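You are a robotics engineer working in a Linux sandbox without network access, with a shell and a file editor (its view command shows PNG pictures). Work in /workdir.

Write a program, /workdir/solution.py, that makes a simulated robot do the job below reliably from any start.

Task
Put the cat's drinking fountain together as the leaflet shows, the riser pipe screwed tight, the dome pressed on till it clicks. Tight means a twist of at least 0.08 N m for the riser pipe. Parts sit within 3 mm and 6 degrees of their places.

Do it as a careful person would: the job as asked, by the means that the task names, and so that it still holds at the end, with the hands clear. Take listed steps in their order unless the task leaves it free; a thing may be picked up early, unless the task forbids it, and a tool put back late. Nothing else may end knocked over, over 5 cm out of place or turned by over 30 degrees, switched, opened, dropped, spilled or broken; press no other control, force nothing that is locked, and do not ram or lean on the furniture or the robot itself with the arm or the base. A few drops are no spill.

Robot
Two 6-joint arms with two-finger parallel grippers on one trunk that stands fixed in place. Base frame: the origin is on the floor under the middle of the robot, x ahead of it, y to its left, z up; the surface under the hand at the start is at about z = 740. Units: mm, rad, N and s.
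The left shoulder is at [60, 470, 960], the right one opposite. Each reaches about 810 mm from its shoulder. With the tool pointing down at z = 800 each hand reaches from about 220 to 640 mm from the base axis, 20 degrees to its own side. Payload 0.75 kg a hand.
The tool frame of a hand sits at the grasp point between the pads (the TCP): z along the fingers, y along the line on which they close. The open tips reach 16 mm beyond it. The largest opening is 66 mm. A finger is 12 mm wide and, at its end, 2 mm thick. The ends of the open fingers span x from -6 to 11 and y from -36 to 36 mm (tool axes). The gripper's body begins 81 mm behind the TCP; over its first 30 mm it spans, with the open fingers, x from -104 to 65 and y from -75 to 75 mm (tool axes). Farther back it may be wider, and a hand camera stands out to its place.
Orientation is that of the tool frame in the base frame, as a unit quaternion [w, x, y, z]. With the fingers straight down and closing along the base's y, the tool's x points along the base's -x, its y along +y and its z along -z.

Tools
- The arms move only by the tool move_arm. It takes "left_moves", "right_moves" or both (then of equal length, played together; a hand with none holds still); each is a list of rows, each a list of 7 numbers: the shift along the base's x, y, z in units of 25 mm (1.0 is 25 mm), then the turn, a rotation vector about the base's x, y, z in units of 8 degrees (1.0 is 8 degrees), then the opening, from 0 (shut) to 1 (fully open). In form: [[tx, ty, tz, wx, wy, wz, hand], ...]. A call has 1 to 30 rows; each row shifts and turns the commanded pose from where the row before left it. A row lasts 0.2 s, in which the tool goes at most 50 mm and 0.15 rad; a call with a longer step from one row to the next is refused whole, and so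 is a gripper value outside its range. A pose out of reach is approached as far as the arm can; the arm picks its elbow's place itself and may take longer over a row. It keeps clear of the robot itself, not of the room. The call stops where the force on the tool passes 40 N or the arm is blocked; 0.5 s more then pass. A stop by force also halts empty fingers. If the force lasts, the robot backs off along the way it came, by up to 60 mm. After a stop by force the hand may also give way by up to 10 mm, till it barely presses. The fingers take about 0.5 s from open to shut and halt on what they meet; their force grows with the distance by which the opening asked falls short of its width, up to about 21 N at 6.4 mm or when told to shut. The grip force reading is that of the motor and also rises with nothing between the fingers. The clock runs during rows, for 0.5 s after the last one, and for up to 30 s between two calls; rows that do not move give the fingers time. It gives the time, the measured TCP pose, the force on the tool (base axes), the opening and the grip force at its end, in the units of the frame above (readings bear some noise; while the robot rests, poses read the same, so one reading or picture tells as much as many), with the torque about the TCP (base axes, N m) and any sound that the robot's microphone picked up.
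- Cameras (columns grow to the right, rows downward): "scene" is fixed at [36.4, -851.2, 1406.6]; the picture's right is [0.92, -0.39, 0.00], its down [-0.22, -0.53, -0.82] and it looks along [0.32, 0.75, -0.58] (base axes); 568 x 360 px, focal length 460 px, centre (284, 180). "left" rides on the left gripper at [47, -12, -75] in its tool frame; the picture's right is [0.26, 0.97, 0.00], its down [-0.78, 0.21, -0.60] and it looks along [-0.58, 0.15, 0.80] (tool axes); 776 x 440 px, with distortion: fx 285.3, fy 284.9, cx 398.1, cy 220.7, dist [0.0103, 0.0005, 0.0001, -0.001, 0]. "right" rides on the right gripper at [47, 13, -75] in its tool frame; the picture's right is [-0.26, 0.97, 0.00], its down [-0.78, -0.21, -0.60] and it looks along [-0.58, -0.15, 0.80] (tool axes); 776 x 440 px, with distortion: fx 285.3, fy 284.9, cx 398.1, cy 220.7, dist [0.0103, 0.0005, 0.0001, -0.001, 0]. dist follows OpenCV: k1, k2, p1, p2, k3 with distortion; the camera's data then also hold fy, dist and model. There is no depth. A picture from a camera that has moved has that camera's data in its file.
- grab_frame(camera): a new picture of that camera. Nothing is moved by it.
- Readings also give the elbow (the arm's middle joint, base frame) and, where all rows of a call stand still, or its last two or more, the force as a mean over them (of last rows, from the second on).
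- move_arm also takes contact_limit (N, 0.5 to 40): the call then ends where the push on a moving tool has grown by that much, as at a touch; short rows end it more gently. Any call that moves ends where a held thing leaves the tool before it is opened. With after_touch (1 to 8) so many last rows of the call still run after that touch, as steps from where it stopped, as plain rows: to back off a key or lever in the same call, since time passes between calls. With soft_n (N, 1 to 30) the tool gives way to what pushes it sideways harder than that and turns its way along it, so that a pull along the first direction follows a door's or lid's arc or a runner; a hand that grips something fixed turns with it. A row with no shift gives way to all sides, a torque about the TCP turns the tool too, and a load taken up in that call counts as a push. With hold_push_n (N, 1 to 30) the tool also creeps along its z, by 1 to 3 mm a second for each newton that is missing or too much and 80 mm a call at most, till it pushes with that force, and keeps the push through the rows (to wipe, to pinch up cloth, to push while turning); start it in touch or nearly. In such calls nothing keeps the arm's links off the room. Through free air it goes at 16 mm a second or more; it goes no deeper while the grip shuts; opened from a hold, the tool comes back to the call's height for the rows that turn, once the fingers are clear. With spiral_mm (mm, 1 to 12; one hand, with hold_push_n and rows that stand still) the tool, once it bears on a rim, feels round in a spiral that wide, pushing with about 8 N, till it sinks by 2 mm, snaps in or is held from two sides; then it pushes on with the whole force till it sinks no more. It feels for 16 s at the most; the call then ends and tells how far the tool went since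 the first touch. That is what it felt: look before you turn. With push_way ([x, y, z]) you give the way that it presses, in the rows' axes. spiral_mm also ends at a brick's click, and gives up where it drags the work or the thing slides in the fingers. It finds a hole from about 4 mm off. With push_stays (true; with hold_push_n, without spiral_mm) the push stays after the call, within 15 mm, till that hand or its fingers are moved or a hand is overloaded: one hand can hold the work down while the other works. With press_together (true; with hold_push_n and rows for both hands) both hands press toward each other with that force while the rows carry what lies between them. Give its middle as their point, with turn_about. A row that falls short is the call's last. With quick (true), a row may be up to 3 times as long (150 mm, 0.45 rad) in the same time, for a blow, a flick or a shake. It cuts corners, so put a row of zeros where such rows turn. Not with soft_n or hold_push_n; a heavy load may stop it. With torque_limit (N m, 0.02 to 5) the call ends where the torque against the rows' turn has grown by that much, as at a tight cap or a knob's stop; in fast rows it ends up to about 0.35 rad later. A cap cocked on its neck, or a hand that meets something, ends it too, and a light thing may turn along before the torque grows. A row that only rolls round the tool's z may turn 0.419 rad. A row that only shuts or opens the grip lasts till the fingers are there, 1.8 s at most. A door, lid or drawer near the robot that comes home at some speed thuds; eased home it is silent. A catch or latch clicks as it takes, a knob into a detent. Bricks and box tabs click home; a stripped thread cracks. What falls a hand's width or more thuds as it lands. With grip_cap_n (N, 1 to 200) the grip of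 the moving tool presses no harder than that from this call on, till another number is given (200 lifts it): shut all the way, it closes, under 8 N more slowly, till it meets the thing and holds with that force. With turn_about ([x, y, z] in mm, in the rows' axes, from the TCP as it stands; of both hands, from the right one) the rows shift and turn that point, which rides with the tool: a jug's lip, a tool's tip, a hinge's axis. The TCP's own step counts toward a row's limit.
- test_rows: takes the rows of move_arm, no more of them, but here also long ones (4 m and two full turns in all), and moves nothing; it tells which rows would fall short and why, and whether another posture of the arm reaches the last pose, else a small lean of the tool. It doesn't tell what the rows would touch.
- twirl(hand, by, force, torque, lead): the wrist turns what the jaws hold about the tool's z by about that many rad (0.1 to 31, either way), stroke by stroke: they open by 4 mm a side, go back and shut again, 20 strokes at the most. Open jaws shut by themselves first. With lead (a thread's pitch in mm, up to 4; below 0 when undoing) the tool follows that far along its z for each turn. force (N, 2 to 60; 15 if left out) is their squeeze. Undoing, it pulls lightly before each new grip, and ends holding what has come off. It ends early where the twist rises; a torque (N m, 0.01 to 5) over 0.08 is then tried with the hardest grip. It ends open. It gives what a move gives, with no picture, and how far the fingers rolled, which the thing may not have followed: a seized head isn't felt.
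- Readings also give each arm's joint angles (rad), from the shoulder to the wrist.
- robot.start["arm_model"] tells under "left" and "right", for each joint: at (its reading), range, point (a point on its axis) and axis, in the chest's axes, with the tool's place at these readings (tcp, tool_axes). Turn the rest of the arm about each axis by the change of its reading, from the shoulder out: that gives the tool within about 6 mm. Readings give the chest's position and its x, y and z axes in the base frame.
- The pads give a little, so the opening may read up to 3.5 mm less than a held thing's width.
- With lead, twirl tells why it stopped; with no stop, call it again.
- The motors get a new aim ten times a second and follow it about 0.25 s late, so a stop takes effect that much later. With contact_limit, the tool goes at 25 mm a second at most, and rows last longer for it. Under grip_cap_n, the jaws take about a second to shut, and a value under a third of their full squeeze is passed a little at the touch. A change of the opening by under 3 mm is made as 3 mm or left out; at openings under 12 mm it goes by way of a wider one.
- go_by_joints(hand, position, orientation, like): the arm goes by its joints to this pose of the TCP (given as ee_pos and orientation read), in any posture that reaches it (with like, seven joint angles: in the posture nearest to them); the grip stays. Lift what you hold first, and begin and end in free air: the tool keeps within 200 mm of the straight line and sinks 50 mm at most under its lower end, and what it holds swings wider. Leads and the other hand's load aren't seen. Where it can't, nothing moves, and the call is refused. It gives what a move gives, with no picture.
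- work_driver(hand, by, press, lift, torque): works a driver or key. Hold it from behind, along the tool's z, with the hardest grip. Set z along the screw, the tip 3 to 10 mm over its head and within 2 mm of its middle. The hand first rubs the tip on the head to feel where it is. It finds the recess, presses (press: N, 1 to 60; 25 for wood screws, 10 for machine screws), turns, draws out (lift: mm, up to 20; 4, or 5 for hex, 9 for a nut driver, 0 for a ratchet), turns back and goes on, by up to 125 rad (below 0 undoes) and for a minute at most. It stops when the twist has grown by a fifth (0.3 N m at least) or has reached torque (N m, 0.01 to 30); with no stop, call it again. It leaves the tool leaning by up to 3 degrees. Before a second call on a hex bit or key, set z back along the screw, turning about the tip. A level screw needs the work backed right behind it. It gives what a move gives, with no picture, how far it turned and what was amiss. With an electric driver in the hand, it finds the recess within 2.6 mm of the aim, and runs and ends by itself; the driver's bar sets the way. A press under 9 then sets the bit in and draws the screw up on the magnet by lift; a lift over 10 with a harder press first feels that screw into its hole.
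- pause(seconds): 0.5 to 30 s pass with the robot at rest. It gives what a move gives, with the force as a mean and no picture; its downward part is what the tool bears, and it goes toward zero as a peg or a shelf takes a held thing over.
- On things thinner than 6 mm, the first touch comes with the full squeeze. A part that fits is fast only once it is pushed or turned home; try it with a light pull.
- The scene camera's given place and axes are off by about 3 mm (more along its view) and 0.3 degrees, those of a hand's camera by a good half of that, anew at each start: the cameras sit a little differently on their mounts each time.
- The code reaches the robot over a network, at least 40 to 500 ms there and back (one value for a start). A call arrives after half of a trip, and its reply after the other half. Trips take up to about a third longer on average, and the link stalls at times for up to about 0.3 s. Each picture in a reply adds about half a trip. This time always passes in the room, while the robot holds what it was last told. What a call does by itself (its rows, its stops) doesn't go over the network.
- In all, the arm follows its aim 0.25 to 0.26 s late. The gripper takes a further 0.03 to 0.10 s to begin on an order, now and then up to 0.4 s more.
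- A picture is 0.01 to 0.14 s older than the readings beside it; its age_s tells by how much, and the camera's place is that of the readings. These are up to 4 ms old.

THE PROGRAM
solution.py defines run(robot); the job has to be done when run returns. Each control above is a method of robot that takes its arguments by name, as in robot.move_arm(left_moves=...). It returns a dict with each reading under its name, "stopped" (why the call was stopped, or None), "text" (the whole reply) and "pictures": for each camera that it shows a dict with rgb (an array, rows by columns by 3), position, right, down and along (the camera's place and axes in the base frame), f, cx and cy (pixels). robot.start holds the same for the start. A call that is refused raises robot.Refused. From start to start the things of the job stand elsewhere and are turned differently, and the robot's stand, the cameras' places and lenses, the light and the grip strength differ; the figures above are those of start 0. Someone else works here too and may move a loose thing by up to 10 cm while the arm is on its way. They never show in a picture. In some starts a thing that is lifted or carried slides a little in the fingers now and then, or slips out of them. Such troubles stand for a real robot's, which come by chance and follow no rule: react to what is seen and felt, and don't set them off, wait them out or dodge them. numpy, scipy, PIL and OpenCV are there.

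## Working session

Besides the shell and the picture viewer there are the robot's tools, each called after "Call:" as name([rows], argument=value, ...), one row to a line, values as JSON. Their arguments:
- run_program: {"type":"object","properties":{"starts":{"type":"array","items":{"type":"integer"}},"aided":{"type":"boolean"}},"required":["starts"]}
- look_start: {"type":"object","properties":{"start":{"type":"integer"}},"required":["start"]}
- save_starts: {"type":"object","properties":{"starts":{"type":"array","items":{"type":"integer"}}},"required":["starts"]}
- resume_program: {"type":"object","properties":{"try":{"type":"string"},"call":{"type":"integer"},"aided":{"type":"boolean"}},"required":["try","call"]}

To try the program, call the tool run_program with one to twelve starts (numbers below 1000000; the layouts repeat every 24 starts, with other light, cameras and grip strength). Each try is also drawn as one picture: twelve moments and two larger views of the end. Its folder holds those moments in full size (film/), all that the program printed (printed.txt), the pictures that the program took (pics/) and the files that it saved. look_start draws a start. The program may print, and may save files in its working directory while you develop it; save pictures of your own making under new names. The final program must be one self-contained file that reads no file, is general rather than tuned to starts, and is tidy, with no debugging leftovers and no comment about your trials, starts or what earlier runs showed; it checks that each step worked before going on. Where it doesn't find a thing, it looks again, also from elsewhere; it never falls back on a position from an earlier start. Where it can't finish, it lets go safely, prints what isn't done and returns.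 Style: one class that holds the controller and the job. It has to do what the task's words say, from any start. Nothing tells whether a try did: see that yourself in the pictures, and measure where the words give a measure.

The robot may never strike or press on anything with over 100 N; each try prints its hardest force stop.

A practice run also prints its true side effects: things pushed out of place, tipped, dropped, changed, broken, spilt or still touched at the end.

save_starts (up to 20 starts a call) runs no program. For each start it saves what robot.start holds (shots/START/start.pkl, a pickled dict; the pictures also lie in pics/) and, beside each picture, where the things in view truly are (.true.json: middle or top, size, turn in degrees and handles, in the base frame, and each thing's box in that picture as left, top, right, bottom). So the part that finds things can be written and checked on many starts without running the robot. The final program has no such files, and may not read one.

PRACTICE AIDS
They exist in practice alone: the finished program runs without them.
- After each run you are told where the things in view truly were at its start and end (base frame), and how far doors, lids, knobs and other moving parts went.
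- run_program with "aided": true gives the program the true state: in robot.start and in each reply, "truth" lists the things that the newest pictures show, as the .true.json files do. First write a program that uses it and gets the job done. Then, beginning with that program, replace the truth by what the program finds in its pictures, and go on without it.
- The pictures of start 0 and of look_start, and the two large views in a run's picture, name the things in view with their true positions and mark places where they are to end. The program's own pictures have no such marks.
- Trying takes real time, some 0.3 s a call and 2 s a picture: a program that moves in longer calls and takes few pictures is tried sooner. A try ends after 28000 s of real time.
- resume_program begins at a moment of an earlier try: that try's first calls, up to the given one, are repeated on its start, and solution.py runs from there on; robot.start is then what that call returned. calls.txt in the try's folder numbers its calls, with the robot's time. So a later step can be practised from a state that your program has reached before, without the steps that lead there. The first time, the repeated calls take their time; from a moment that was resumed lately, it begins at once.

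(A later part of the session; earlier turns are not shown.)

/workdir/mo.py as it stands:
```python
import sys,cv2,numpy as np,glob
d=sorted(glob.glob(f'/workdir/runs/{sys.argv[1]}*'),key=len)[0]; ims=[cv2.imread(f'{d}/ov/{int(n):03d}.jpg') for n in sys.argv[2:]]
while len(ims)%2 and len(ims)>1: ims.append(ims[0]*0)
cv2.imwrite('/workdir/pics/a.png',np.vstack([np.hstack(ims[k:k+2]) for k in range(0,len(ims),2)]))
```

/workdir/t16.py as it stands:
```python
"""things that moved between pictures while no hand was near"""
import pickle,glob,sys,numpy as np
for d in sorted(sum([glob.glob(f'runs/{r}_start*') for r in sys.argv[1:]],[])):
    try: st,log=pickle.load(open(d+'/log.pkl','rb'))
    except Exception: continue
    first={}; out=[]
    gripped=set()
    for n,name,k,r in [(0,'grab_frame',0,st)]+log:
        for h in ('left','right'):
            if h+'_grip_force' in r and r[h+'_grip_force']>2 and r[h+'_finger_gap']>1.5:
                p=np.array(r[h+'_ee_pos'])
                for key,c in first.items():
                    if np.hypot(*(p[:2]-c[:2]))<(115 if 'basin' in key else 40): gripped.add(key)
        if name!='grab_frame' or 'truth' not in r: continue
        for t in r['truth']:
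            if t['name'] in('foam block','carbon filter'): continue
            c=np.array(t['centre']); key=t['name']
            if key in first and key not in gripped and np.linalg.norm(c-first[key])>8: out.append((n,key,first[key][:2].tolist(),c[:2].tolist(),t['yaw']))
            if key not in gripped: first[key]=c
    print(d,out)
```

```bash
cd /workdir; awk '/=== deck/{f=1} /=== filter 1/{f=0} f' runs/035_start28/log.txt | cut -c1-175 | sed -E 's/ cam \[.*//; s/ t [0-9.]+ *$//' | head -90
```

```text
=== deck at call 241,
   plan deck left cost 50 lean 0.4 seat [ 0.  0. 42.] 3.14 room 55.2 8.1
   [242] right at [ 292.3 -400.5  994.2] miss [ 2.3 -0.4  4.4  0.1  0.2  0.3] gap 66.0 F [3.4, 1.3, 0.4]
   [243] left at [326.3   5.5 902.8] miss [-0.2  0.6 -0.2 -0.2 -0.2  0.3] gap 66.0 F [0.6, -1.2, 2.6]
   [244] left saw basin:105/0.99 pipe:71/0.99 S 2
   plan deck left cost 50 lean 0.4 seat [ 0.  0. 42.] 3.14 room 55.2 8.1
   [245] left at [651.4 213.4 813.1] miss [-0.2  3.   0.3  0.1  0.5  0.3] gap 66.0 F [-9.3, 4.8, 1.4]
   [246] left saw deck:405/0.94 S 1
   [247] left at [652.6 213.7 781.7] miss [ 0.4  3.  -0.3  0.1  0.1  0.3] gap 45.9 F [-0.2, -0.4, 2.7]
   [248] left saw deck:338/0.80 S 0
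   [249] left at [653.  211.2 769.1] miss [ 0.8  0.5  1.2  0.1 -0.2 -0.1] gap 45.9 F [-4.4, 2.6, 1.8]
   [250] left grip 0 gap 28.2 32.9
   [251] left at [650.9 212.2 789.6] miss [-2.   1.4 -4.1  0.5  0.6  0.2] gap 28.2 F [0.9, -1.1, -4.6]
   [252] left at [649.2 213.8 815.1] miss [-1.6  1.7 -4.5  0.5  0.6  0.1] gap 28.2 F [1.4, -1.2, -5.0]
   [253] left saw deck:333/0.62 S 8
      truth foam 2 [291.0, -3.0, 761.0] [746.0, 776.0] 11.0 0 err [ 1.9  2.1 -0.3] 0.6
      truth pipe [325.0, 3.0, 826.0] [778.0, 873.0] 134.0 0 err [0.9 1.9 1.1] 87.5
      truth deck [649.0, 211.0, 800.0] [789.0, 810.0] -90.0 1 err [-0.3  3.5  3. ] 0.8
=== put deck at call 253,
   [254] left at [327.3   3.3 916.9] miss [ 1.1  0.  -0.5 -0.  -0.1  0.1] gap 28.2 F [0.7, -0.9, 1.4]
   [255] left saw deck:331/0.75 S 2
   [256] left at [327.2   3.5 902.6] miss [ 1.1 -0.3 -0.   0.2 -0.   0.3] gap 28.2 F [-1.5, -1.3, 1.6]
   [257] left saw deck:331/0.73 S 0
      deck off seat [ 1.2 -0.8 95.9  0.1  0.   0.2]
   [258] left at [326.5   3.1 888.8] miss [ 0.4 -0.8 -0.9 -0.2  0.1  0.1] gap 28.2 F [0.2, 0.3, 0.7]
   [259] left saw deck:331/0.73 S 0
      deck off seat [ 0.2 -1.  81.9 -0.2  0.1  0. ]
    tuck deck 80 0
   [260] left at [322.8   5.2 895.3] miss [ 0.6 -1.3  1.8 -0.3 -0.5 -0.3] gap 28.2 F [5.9, -7.3, -2.3]
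   [261] left at [322.2   5.2 895. ] miss [-0.  -1.3  1.5 -0.3 -0.2  0.2] gap 28.2 F [0.7, -2.8, 0.3]
   [262] left at [321.3   5.7 894.7] miss [-0.9 -0.7  1.1 -0.1  0.  -0.2] gap 28.2 F [-2.6, 2.7, -0.4]
   [263] left saw deck:331/0.75 S 0
   [264] left at [321.6   6.1 884.6] miss [-0.5 -0.4 -0.4 -0.1 -0.2 -0.3] gap 28.2 F [-0.6, 0.9, 1.7]
   [265] left at [326.2   3.7 886.6] miss [ 2.7 -2.   1.6 -0.6 -0.7  0.1] gap 28.2 F [-5.2, 7.0, -1.2]
   [266] left at [329.4   3.1 885.6] miss [ 3.4 -0.9  1.9 -0.8 -0.4  0.3] gap 28.2 F [-5.7, 7.6, -0.4]
   [267] left at [325.1   3.6 877.7] miss [-0.9 -0.4 -1.   0.1 -0.1 -0.2] gap 28.2 F [-0.1, -0.6, 1.7]
   [268] left saw deck:321/0.76 pipe:30/0.87 S 0
      deck off seat [-0.9 -1.  71.1  0.2 -0.1 -0. ]
   [269] left at [326.7   3.9 831.5] miss [ 0.8 -0.6 -0.2 -0.1 -0.2  0.3] gap 28.2 F [-0.5, -1.0, 1.7]
   [270] left saw deck:290/0.78 pipe:89/0.74 S 20
      deck off seat [ 0.   2.2 24.4 -0.1 -0.2  0.3]
   [271] left at [326.6   3.  830.6] miss [ 0.2  1.  -1.1  0.  -0.1  0.1] gap 28.2 F [-5.3, 7.5, -0.2]
   [272] left saw deck:290/0.75 pipe:87/0.70 S 10
      deck off seat [ 0.2  2.1 24.8 -0.  -0.   0.2]
   [273] left at [326.4   2.4 830.4] miss [-0.2  1.1 -1.2  0.  -0.   0. ] gap 28.2 F [-5.2, 8.0, -1.0]
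   [274] left saw deck:285/0.76 S 0
      deck off seat [-0.   0.7 24.1 -0.  -0.   0.1]
   [275] left at [327.    0.4 825.3] miss [ 0.4 -0.9  6.6 -0.2 -0.1  0.3] gap 28.2 F [-3.5, 7.7, 11.3]
   [276] left saw deck:277/0.80 S 8
      deck off seat [ 0.5 -1.3 18.6 -3.  -0.4  0.9]
   [277] left at [327.7   0.5 831. ] miss [ 0.8 -0.3 -0.3  0.1 -0.1 -0.3] gap 28.2 F [1.9, -0.9, -5.6]
   [278] left at [326.9   0.6 831.8] miss [ 0.2 -0.1  0.2 -0.2 -0.2 -0.3] gap 28.2 F [-5.0, 8.4, -0.9]
   [279] left saw deck:278/0.81 S 1
      deck off seat [ 0.3 -0.1 25.1 -0.1 -0.3 -0.2]
   [280] left at [327.5  -0.7 825.8] miss [ 0.8 -1.5  7.1 -0.6 -0.3 -0.1] gap 28.2 F [-2.1, 5.1, 10.2]
   [281] left saw deck:270/0.81 S 2
      deck off seat [ 0.9 -2.  19.1 -2.3 -0.3  0.2]
   [282] left at [327.5  -0.9 831.7] miss [ 0.1 -0.3 -0.1 -0.   0.1  0.3] gap 28.2 F [-0.1, -0.6, -4.9]
   [283] left at [326.8   0.3 830.8] miss [ 0.2 -0.1 -0.8  0.   0.2  0.1] gap 28.2 F [-4.7, 8.1, -1.3]
   [284] left saw deck:285/0.81 pipe:89/0.74 S 20
      deck off seat [-0.5  1.9 24.8 -0.1  0.1  0.2]
   [285] left at [327.7  -1.8 831.6] miss [ 0.3 -0.2 -0.  -0.1  0.1  0. ] gap 28.2 F [-2.9, 8.0, -0.1]
   [286] left saw deck:268/0.84 S 0
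      deck off seat [ 0.2 -0.5 24.9 -0.1  0.1  0.1]
   [287] left at [328.1  -3.2 828. ] miss [ 0.7 -1.6  9.2 -0.5 -0.   0. ] gap 28.2 F [-1.5, 3.5, 14.7]
   [288] left saw deck:268/0.84 S 0
      deck off seat [ 0.8 -1.7 21.3 -0.4  0.   0. ]
   [289] left at [328.8  -3.2 833.2] miss [ 0.6 -0.1 -0.8  0.3 -0.  -0.2] gap 28.2 F [-0.3, 0.5, -5.5]
   [290] left at [327.7  -1.7 832.5] miss [ 0.3 -0.2  0.9 -0.  -0.1 -0.2] gap 28.2 F [3.6, -4.9, -3.0]
   [291] left saw deck:270/0.83 S 0
      deck off seat [ 0.6  0.1 26.  -0.  -0.1 -0.2]
   [292] left at [327.6  -1.6 826.3] miss [ 0.2  0.   7.6 -0.1 -0.1 -0.5] gap 28.2 F [-1.8, 5.8, 12.8]
   [293] left saw deck:258/0.78 S 1
      deck off seat [ 0.1 -0.9 19.5 -1.5 -0.2 -0.3]
   [294] left at [327.8  -2.1 831.2] miss [ 0.4 -0.1 -1.1  0.2  0.  -0.1] gap 28.2 F [0.4, 0.2, -6.4]
   [295] left at [327.9  -2.5 832. ] miss [ 0.5 -0.7  0.3 -0.   0.2 -0.2] gap 28.2 F [-5.1, 7.6, -0.6]
   [296] left saw deck:256/0.82 S 0
      deck off seat [ 0.3 -0.9 25.3 -0.  -0.1 -0.1]
   [297] left at [327.9  -3.2 827.1] miss [ 0.5 -1.4  8.4 -0.7 -0.2  0.1] gap 28.2 F [-0.8, 2.4, 13.2]
   [298] left saw deck:257/0.81 S 0
      deck off seat [ 0.7 -1.6 20.5 -0.8 -0.1  0.1]
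   [299] left at [327.8  -3.3 832.6] miss [-0.2 -0.2 -0.6  0.   0.1  0.4] gap 28.2 F [0.3, -0.2, -4.5]
   [300] left at [655.3 211.3 790.1] miss [ 0.6  1.7  1.5 -0.1 -0.  -0.1] gap 28.2 F [-14.5, 5.5, 1.8]
   [301] left saw deck:316/0.73 S 1
   [302] left at [655.1 211.  770. ] miss [ 0.4  0.6  2.9 -0.1 -0.2 -0.3] gap 28.2 F [-12.7, 7.4, 1.3]
   [303] left grip 42 gap 42.2 0.1
   [304] left at [651.4 212.2 814.2] miss [-1.3  0.6 -0.9  0.1  0.1 -0.2] gap 42.2 F [14.3, -7.0, -2.7]
   plan deck left cost 50 lean 0.4 seat [ 0.  0. 42.] 3.14 room 55.0 8.2
   [305] left at [328.4  -0.3 902.1] miss [ 1.  -0.4 -0.8 -0.1 -0.3  0.1] gap 66.0 F [0.8, -1.2, 2.9]
   [306] left saw basin:103/0.99 pipe:70/0.97 pump:19/0.84 S 2
```

```bash
cd /workdir; cat tt.py; python tt.py 035_start28 253 deck pipe basin | sed -n '1,24p' | cut -c1-220; python mo.py 035_start28 270 274 276 288
```

```text
from off import *
st,log=pickle.load(open(sorted(glob.glob(f'/workdir/runs/{sys.argv[1]}*/log.pkl'),key=len)[0],'rb'))
for n,name,k,r in log:
    if name=='grab_frame' and n>=int(sys.argv[2]):
        print(n,[(NAMES.get(t['name']),t['centre'],t['foot_top_z'],t['yaw'],t['tilt']) for t in r['truth'] if NAMES.get(t['name']) in sys.argv[3:]])
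253 [('basin', [325.0, 3.0, 771.0], [740.0, 802.0], 11.0, 0), ('deck', [649.0, 211.0, 800.0], [789.0, 810.0], -90.0, 1), ('pipe', [325.0, 3.0, 826.0], [778.0, 873.0], 134.0, 0)]
255 [('basin', [325.0, 3.0, 771.0], [740.0, 802.0], 11.0, 0), ('deck', [326.0, 1.0, 900.0], [889.0, 911.0], -169.0, 2), ('pipe', [325.0, 3.0, 826.0], [778.0, 873.0], 134.0, 0)]
257 [('basin', [325.0, 3.0, 771.0], [740.0, 802.0], 11.0, 0), ('deck', [326.0, 2.0, 886.0], [876.0, 896.0], -169.0, 1), ('pipe', [325.0, 3.0, 826.0], [778.0, 873.0], 134.0, 0)]
259 [('basin', [325.0, 3.0, 771.0], [740.0, 802.0], 11.0, 0), ('deck', [325.0, 2.0, 872.0], [863.0, 881.0], -169.0, 1), ('pipe', [325.0, 3.0, 826.0], [778.0, 873.0], 134.0, 0)]
263 [('basin', [325.0, 3.0, 771.0], [740.0, 802.0], 11.0, 0), ('deck', [322.0, 3.0, 878.0], [856.0, 900.0], -169.0, 7), ('pipe', [325.0, 3.0, 826.0], [778.0, 873.0], 134.0, 0)]
268 [('basin', [325.0, 3.0, 771.0], [740.0, 802.0], 11.0, 0), ('deck', [324.0, 3.0, 861.0], [851.0, 871.0], -169.0, 1), ('pipe', [325.0, 3.0, 826.0], [778.0, 873.0], 134.0, 0)]
270 [('basin', [325.0, 3.0, 771.0], [740.0, 802.0], 11.0, 0), ('deck', [326.0, 3.0, 814.0], [804.0, 824.0], -169.0, 1), ('pipe', [325.0, 3.0, 826.0], [778.0, 873.0], 134.0, 0)]
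272 [('basin', [325.0, 3.0, 771.0], [740.0, 802.0], 11.0, 0), ('deck', [326.0, 2.0, 814.0], [804.0, 824.0], -169.0, 1), ('pipe', [325.0, 2.0, 826.0], [778.0, 873.0], 134.0, 1)]
274 [('basin', [325.0, 3.0, 771.0], [740.0, 802.0], 11.0, 0), ('deck', [325.0, 1.0, 813.0], [803.0, 823.0], -169.0, 1), ('pipe', [325.0, 1.0, 826.0], [778.0, 874.0], 134.0, 1)]
276 [('basin', [325.0, 3.0, 771.0], [740.0, 802.0], 11.0, 0), ('deck', [326.0, -1.0, 808.0], [796.0, 819.0], -168.0, 2), ('pipe', [326.0, -2.0, 827.0], [778.0, 875.0], 135.0, 3)]
279 [('basin', [325.0, 3.0, 771.0], [740.0, 802.0], 11.0, 0), ('deck', [326.0, 0.0, 814.0], [805.0, 824.0], -169.0, 1), ('pipe', [326.0, 0.0, 826.0], [778.0, 874.0], 135.0, 2)]
281 [('basin', [325.0, 3.0, 771.0], [740.0, 802.0], 11.0, 0), ('deck', [326.0, -2.0, 808.0], [798.0, 819.0], -169.0, 2), ('pipe', [327.0, -3.0, 827.0], [778.0, 875.0], 135.0, 4)]
284 [('basin', [325.0, 3.0, 771.0], [740.0, 802.0], 11.0, 0), ('deck', [326.0, 0.0, 814.0], [805.0, 823.0], -169.0, 0), ('pipe', [326.0, 0.0, 826.0], [778.0, 874.0], 135.0, 2)]
286 [('basin', [325.0, 3.0, 771.0], [740.0, 802.0], 11.0, 0), ('deck', [327.0, -2.0, 814.0], [805.0, 823.0], -169.0, 0), ('pipe', [327.0, -3.0, 827.0], [779.0, 875.0], 135.0, 4)]
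288 [('basin', [325.0, 3.0, 771.0], [740.0, 802.0], 11.0, 0), ('deck', [327.0, -4.0, 811.0], [802.0, 819.0], -169.0, 0), ('pipe', [327.0, -5.0, 827.0], [779.0, 875.0], 135.0, 6)]
291 [('basin', [325.0, 3.0, 771.0], [740.0, 802.0], 11.0, 0), ('deck', [327.0, -2.0, 815.0], [806.0, 825.0], -169.0, 1), ('pipe', [327.0, -3.0, 827.0], [778.0, 875.0], 136.0, 4)]
293 [('basin', [325.0, 3.0, 771.0], [740.0, 802.0], 11.0, 0), ('deck', [326.0, -2.0, 809.0], [799.0, 819.0], -169.0, 1), ('pipe', [327.0, -4.0, 827.0], [779.0, 875.0], 135.0, 5)]
296 [('basin', [325.0, 3.0, 771.0], [740.0, 802.0], 11.0, 0), ('deck', [327.0, -3.0, 815.0], [806.0, 824.0], -169.0, 0), ('pipe', [327.0, -4.0, 827.0], [779.0, 875.0], 135.0, 5)]
298 [('basin', [325.0, 3.0, 771.0], [740.0, 802.0], 11.0, 0), ('deck', [327.0, -3.0, 810.0], [801.0, 819.0], -169.0, 0), ('pipe', [327.0, -5.0, 827.0], [779.0, 875.0], 135.0, 5)]
301 [('basin', [325.0, 3.0, 771.0], [740.0, 802.0], 11.0, 0), ('deck', [654.0, 210.0, 773.0], [764.0, 782.0], -90.0, 0), ('pipe', [326.0, 3.0, 826.0], [778.0, 873.0], 135.0, 0)]
306 [('basin', [325.0, 3.0, 771.0], [740.0, 802.0], 11.0, 0), ('deck', [653.0, 209.0, 752.0], [744.0, 761.0], -90.0, 0), ('pipe', [326.0, 3.0, 826.0], [778.0, 873.0], 135.0, 0)]
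308 [('basin', [325.0, 3.0, 771.0], [740.0, 802.0], 11.0, 0), ('deck', [653.0, 209.0, 752.0], [744.0, 761.0], -90.0, 0), ('pipe', [326.0, 3.0, 826.0], [778.0, 873.0], 135.0, 0)]
310 [('basin', [325.0, 3.0, 771.0], [740.0, 802.0], 11.0, 0), ('deck', [653.0, 209.0, 752.0], [744.0, 761.0], -90.0, 0), ('pipe', [326.0, 3.0, 826.0], [778.0, 873.0], 135.0, 0)]
316 [('basin', [325.0, 3.0, 771.0], [740.0, 802.0], 11.0, 0), ('deck', [648.0, 211.0, 797.0], [785.0, 808.0], -90.0, 2), ('pipe', [326.0, 3.0, 826.0], [778.0, 873.0], 135.0, 0)]
```

View /workdir/pics/a.png

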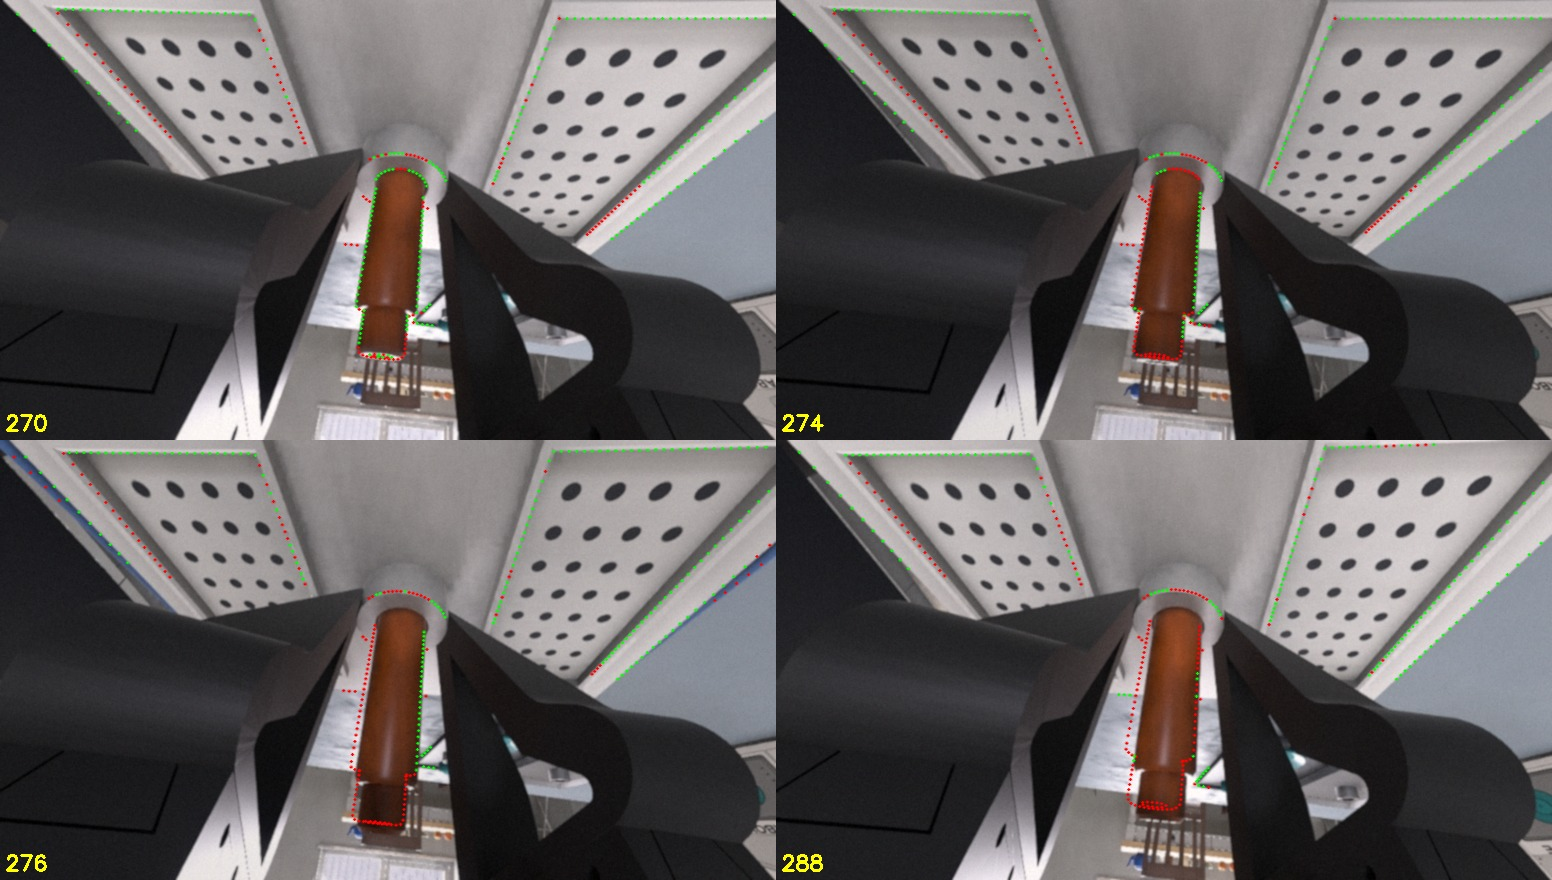

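```bash
cd /workdir; f(){ cut -c1-175 | sed -E 's/ cam \[.*//; s/ t [0-9.]+ *$//; s/ F \[.*//'; }; awk '/=== basin/{f=1} /=== pump/{f=0} f' runs/035_start26/log.txt | f | grep -E "saw|NOT|grip|truth" | head -40; echo; awk '/=== foam 2/{f=1} /=== put foam 2/{f=0} f' runs/035_start33/log.txt | f | grep -E "saw|NOT|grip|truth|plan" | head -30;  echo; awk '/=== filter 1/{f=1} /=== put filter 1/{f=0} f' runs/035_start28/log.txt | f | grep -E "saw|NOT|grip|truth|plan" | head -30; python t16.py 035; python mo.py 035_start26 23 25 31 33
```

```text
   [21] left saw basin:175/0.70 S 4
   [23] NOT SEEN basin
   [24] left grip 30 gap 29.9 0.0
   [27] left saw basin:252/0.63 deck:260/1.00 filter 1:33/1.00 foam 2:33/0.88 pump:82/0.94 S 9
   [29] left saw basin:174/0.55 S 1
   [31] NOT SEEN basin
   [32] left grip 30 gap 29.9 0.0
   [35] left saw basin:264/0.62 deck:264/1.00 filter 1:33/1.00 foam 2:33/0.91 pump:83/0.98 S 4
   [37] left saw basin:148/0.69 S 4
   [39] NOT SEEN basin
   [40] left grip 30 gap 29.9 0.0
   [43] left saw basin:265/0.63 deck:277/0.99 filter 1:29/1.00 foam 2:33/0.91 pump:82/0.98 S 4
   [45] left saw basin:173/0.60 S 1
   [47] NOT SEEN basin
   [48] left grip 30 gap 29.9 0.1
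   [51] left saw basin:265/0.62 deck:273/1.00 filter 1:29/1.00 foam 2:33/0.91 pump:82/0.99 S 3
   [53] left saw basin:174/0.65 S 1
   [55] left saw basin:164/0.49 S 1
   [59] left grip 0 gap 3.7 23.5
   [62] left grip 30 gap 30.3 0.1
   [65] left saw basin:323/0.82 deck:31/0.97 saucer:61/1.00 foam 2:26/1.00 pump:41/1.00 spacer:36/0.97 S 6
      truth basin [344.0, 15.0, 771.0] [740.0, 802.0] 160.0 0 err [-1.5 -1.5 -0. ] -0.3
      truth pump [535.0, 224.0, 764.0] [744.0, 785.0] -82.0 0 err [-2.  -1.3  0.3] 0.2

   plan foam 2 right cost 113 lean 0.0 seat [-34.5   0.    6. ] 0.0 room -7.3 3.4
   [109] right saw basin:201/0.82 deck:205/0.86 filter 1:57/0.89 filter 2:74/0.88 foam 1:20/0.95 pump:73/0.82 S 13
   plan foam 2 right cost 114 lean 0.0 seat [-34.5   0.    6. ] 0.0 room -7.5 3.4
   [111] right saw dome:57/0.89 spacer:26/0.92 S 16
   [111] NOT SEEN foam 2
   [113] right saw dish:357/0.89 saucer:74/0.99 pipe:45/0.80 dome:42/0.93 spacer:64/0.97 S 26
   [115] left saw deck:299/0.88 filter 1:97/0.91 filter 2:94/0.93 S 2
   [117] left saw filter 1:64/0.86 filter 2:33/0.73 pump:23/0.96 S 1
   [119] left saw deck:89/0.79 filter 1:81/0.94 filter 2:99/0.93 S 1
   [121] left saw basin:122/0.56 deck:71/0.87 filter 1:97/0.94 filter 2:101/0.93 foam 1:17/0.94 pump:51/0.94 S 4
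   [124] right saw dish:220/0.94 saucer:71/1.00 spacer:44/0.93 S 12
   [126] right saw basin:74/0.68 dish:46/0.83 saucer:56/1.00 pipe:46/0.76 dome:30/0.97 pump:37/0.97 spacer:47/0.94 S 2
   [128] right saw dish:259/0.95 saucer:60/1.00 dome:25/0.84 spacer:54/0.94 S 3
   [130] right saw basin:144/0.77 deck:177/0.89 dish:213/0.81 saucer:68/0.96 pump:50/0.98 spacer:39/0.82 S 8
   [133] left saw pump:41/0.88 S 1
   [133] left saw foam 2:22/1.00 S 0
   plan foam 2 left cost 26 lean 0.0 seat [-34.5   0.    6. ] 0.0 room 28.0 5.0
   [135] left saw basin:70/0.57 foam 2:56/1.00 S 5
   [137] left saw foam 2:73/1.00 S 1
   [139] left grip 0 gap 30.2 6.8
   [142] left saw basin:77/0.53 foam 2:50/0.88 S 6
      truth pump [320.0, -23.0, 766.0] [746.0, 787.0] -110.0 0 err [1.4 1.1 0.1] 0.4
      truth foam 1 [331.0, 10.0, 761.0] [746.0, 776.0] 70.0 0 err [ 1.5  0.5 -0.2] 0.7
      truth foam 2 [321.0, 168.0, 812.0] [797.0, 827.0] -120.0 1 err [-0.4  0.3 -0.1] -0.3

   plan filter 1 left cost 49 lean 0.26 seat [55.   0.   4.6] 0.0 room 1.0 1.8
   plan filter 1 left cost 49 lean 0.26 seat [55.   0.   4.6] 0.0 room 1.0 1.8
   [472] left saw filter 1:244/1.00 S 2
   [474] NOT SEEN filter 1
   [475] left grip 53.0 gap 53.0 0.1
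   plan filter 1 left cost 38 lean 0.35 seat [55.   0.   4.6] 0.0 room 3.4 4.9
   [478] left saw basin:104/0.99 deck:346/0.97 pipe:32/1.00 S 7
   plan filter 1 left cost 38 lean 0.35 seat [55.   0.   4.6] 0.0 room 3.3 4.9
   [480] NOT SEEN filter 1
   [484] left saw deck:41/1.00 filter 2:44/0.95 S 2
   [484] left saw filter 1:86/0.92 S 0
   plan filter 1 left cost 27 lean 0.35 seat [55.   0.   4.6] 3.14 room 26.5 4.9
   [486] left saw filter 1:237/1.00 S 5
   [488] left saw filter 1:265/1.00 S 1
   [490] left grip 0 gap 44.3 9.8
   [493] left saw filter 1:255/0.99 S 1
      truth pipe [326.0, 1.0, 826.0] [778.0, 873.0] 135.0 0 err [1.1 0.7 0.5] 86.5
      truth deck [326.0, 1.0, 790.0] [782.0, 799.0] -169.0 0 err [ 1.3 -0.2  0.1] 0.6
      truth filter 1 [501.0, 209.0, 803.0] [796.0, 811.0] -92.0 0 err [-0.3  2.8  0.3] 0.1
runs/035_start10 [(36, 'water pump', [483.0, 129.0], [499.0, 155.0], -83.0)]
runs/035_start15 []
runs/035_start23 []
runs/035_start24 [(44, 'water pump', [485.0, 124.0], [493.0, 129.0], -81.0), (44, 'filter deck', [603.0, 207.0], [610.0, 214.0], -89.0), (44, 'filter tray', [535.0, 207.0], [543.0, 213.0], -89.0)]
runs/035_start26 []
runs/035_start27 []
runs/035_start28 []
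runs/035_start29 []
runs/035_start30 []
runs/035_start31 []
runs/035_start32 []
runs/035_start33 [][ WARN:0@0.015] global loadsave.cpp:275 findDecoder imread_('/workdir/runs/035_start26/ov/025.jpg'): can't open/read file: check file path/integrity
[ WARN:0@0.017] global loadsave.cpp:275 findDecoder imread_('/workdir/runs/035_start26/ov/033.jpg'): can't open/read file: check file path/integrity
Traceback (most recent call last):
  File "/workdir/mo.py", line 4, in <module>
    cv2.imwrite('/workdir/pics/a.png',np.vstack([np.hstack(ims[k:k+2]) for k in range(0,len(ims),2)]))
                                                 ~~~~~~~~~^^^^^^^^^^^^
ValueError: all the input arrays must have same number of dimensions, but the array at index 0 has 3 dimension(s) and the array at index 1 has 1 dimension(s)
```

```bash
cd /workdir; python tt.py 035_start33 100 foam | head -5 | cut -c1-200;  python tt.py 035_start28 470 filter | head -5 | cut -c1-220; python - <<'E'
import cv2,numpy as np
ims=[cv2.imread(f'/workdir/runs/035_start{s}/ov/{n:03d}.jpg') for s,n in ((26,23),(26,29),(28,474),(28,480))]
cv2.imwrite('/workdir/pics/a.png',np.vstack([np.hstack(ims[:2]),np.hstack(ims[2:])]))
E
grep -E "^\s+\[(10[0-9]|11[01])\]|^===|off seat" runs/035_start33/log.txt | sed -n '8,40p' | cut -c1-150
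```

```text
101 [('foam', [318.0, 170.0, 755.0], [740.0, 770.0], -120.0, 0), ('foam', [330.0, 12.0, 762.0], [746.0, 778.0], 70.0, 8)]
106 [('foam', [318.0, 170.0, 755.0], [740.0, 770.0], -120.0, 0), ('foam', [331.0, 10.0, 761.0], [746.0, 776.0], 70.0, 0)]
109 [('foam', [318.0, 170.0, 755.0], [740.0, 770.0], -120.0, 0), ('foam', [331.0, 10.0, 761.0], [746.0, 776.0], 70.0, 0)]
111 [('foam', [318.0, 170.0, 755.0], [740.0, 770.0], -120.0, 0), ('foam', [331.0, 10.0, 761.0], [746.0, 776.0], 70.0, 0)]
113 [('foam', [318.0, 170.0, 755.0], [740.0, 770.0], -120.0, 0), ('foam', [331.0, 10.0, 761.0], [746.0, 776.0], 70.0, 0)]
470 [('filter', [502.0, 300.0, 751.0], [744.0, 759.0], -93.0, 0), ('filter', [359.0, 166.0, 747.0], [740.0, 755.0], -19.0, 0)]
472 [('filter', [502.0, 300.0, 751.0], [744.0, 759.0], -93.0, 0), ('filter', [359.0, 166.0, 747.0], [740.0, 755.0], -19.0, 0)]
474 [('filter', [502.0, 209.0, 751.0], [744.0, 759.0], -92.0, 0), ('filter', [359.0, 166.0, 747.0], [740.0, 755.0], -19.0, 0)]
478 [('filter', [502.0, 209.0, 751.0], [744.0, 759.0], -92.0, 0), ('filter', [359.0, 166.0, 747.0], [740.0, 755.0], -19.0, 0)]
480 [('filter', [502.0, 209.0, 751.0], [744.0, 759.0], -92.0, 0), ('filter', [359.0, 166.0, 747.0], [740.0, 755.0], -19.0, 0)]
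   [100] left at [333.9  15.  777.8] miss [ 1.8  2.6 -0.4  0.2  0.2  0.2] gap 29.3 F [-5.0, 11.4, 1.7] t 182.5 
   [101] left saw basin:24/0.79 foam 1:22/0.91 pump:183/0.86 S 3 cam [ 0.2  0.1  0.   0.  -0.  -0. ]
      foam 1 off seat [1.4 3.  0.9 0.3 0.2 0.1]
   [102] left at [333.9  14.8 778. ] miss [2.  2.3 3.6 0.2 0.1 0.2] gap 29.7 F [-4.3, 7.4, 5.2] t 184.3 
   [103] left grip 39.5 gap 39.4 0.0
   [104] left at [332.2  16.3 821.3] miss [-1.5  1.7 -1.8  0.3  0.2  0. ] gap 39.4 F [0.2, 0.4, -4.1] t 188.1 
   [105] left at [331.7  16.4 845.8] miss [-0.5  0.2 -0.5 -0.2 -0.1 -0.1] gap 66.1 F [-0.7, -0.8, -3.9] t 189.5 
   [106] left saw basin:113/0.80 filter 2:92/0.83 pump:92/0.88 S 9 cam [ 0.1  0.   0.3 -0.   0.2 -0. ]
   [106] left saw foam 1:32/0.97 S 1 cam [ 0.  0.  0.  0. -0. -0.]
      foam 1 off seat [-0.5  0.2  0.2  0.5 -0.2 -0.1]
=== foam 2 at call 106, t 189.5
   [107] left at [288.2 400.6 991.4] miss [-1.7  0.6  1.8  0.2 -0.1  0.3] gap 66.1 F [4.1, -2.4, 0.5] t 194.5 
   [108] right at [312.  -53.8 902.2] miss [ 0.8 -1.1 -0.8  0.1 -0.  -0.1] gap 66.1 F [1.5, 1.9, 2.1] t 198.5 
   [109] right saw basin:201/0.82 deck:205/0.86 filter 1:57/0.89 filter 2:74/0.88 foam 1:20/0.95 pump:73/0.82 S 13 cam [ 0.5  0.6  0.2 -0.3  0.3 -0. ]
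   [110] right at [ 434.1 -416.3  818.1] miss [ 0.6  0.6 -1.9 -0.1  0.3  0.2] gap 66.1 F [1.3, 1.1, 3.0] t 204.0 
   [111] right saw dome:57/0.89 spacer:26/0.92 S 16 cam [ 2.8 -0.1 -1.8  0.   0.1  0. ]
   [111] NOT SEEN foam 2
=== put foam 2 at call 142, t 252.0
      foam 2 off seat [ 0.8 -2.   4.6 -0.2  0.2  0.2]
      foam 2 off seat [-0.4 -0.7  2.  -0.7  0.2  0.1]
=== pipe at call 158, t 278.0
=== put pipe at call 170, t 302.0
      pipe off seat [ 1.3 -1.2 15.4 -0.   0.1 -0.1]
      pipe off seat [ 1.4 -0.9 14.  -0.  -0.1 -0.1]
      pipe off seat [ 0.7 -0.4 15.5  0.  -0.  -0.1]
      pipe off seat [ 0.2  0.2  4.  -0.7  0.4 -0. ]
      pipe off seat [-0.4  0.4 -0.1 -0.8 -0.4  0.2]
=== deck at call 268, t 483.2
=== put deck at call 281, t 509.4
      deck off seat [ 0.1 -0.  96.8  0.1  0.   0.1]
      deck off seat [-0.3  0.1 83.7 -0.   0.   0. ]
      deck off seat [ 0.6 -0.2 72.2 -0.2 -0.1 -0.4]
      deck off seat [ 0.2  0.7 24.3  0.1 -0.4 -0.3]
```

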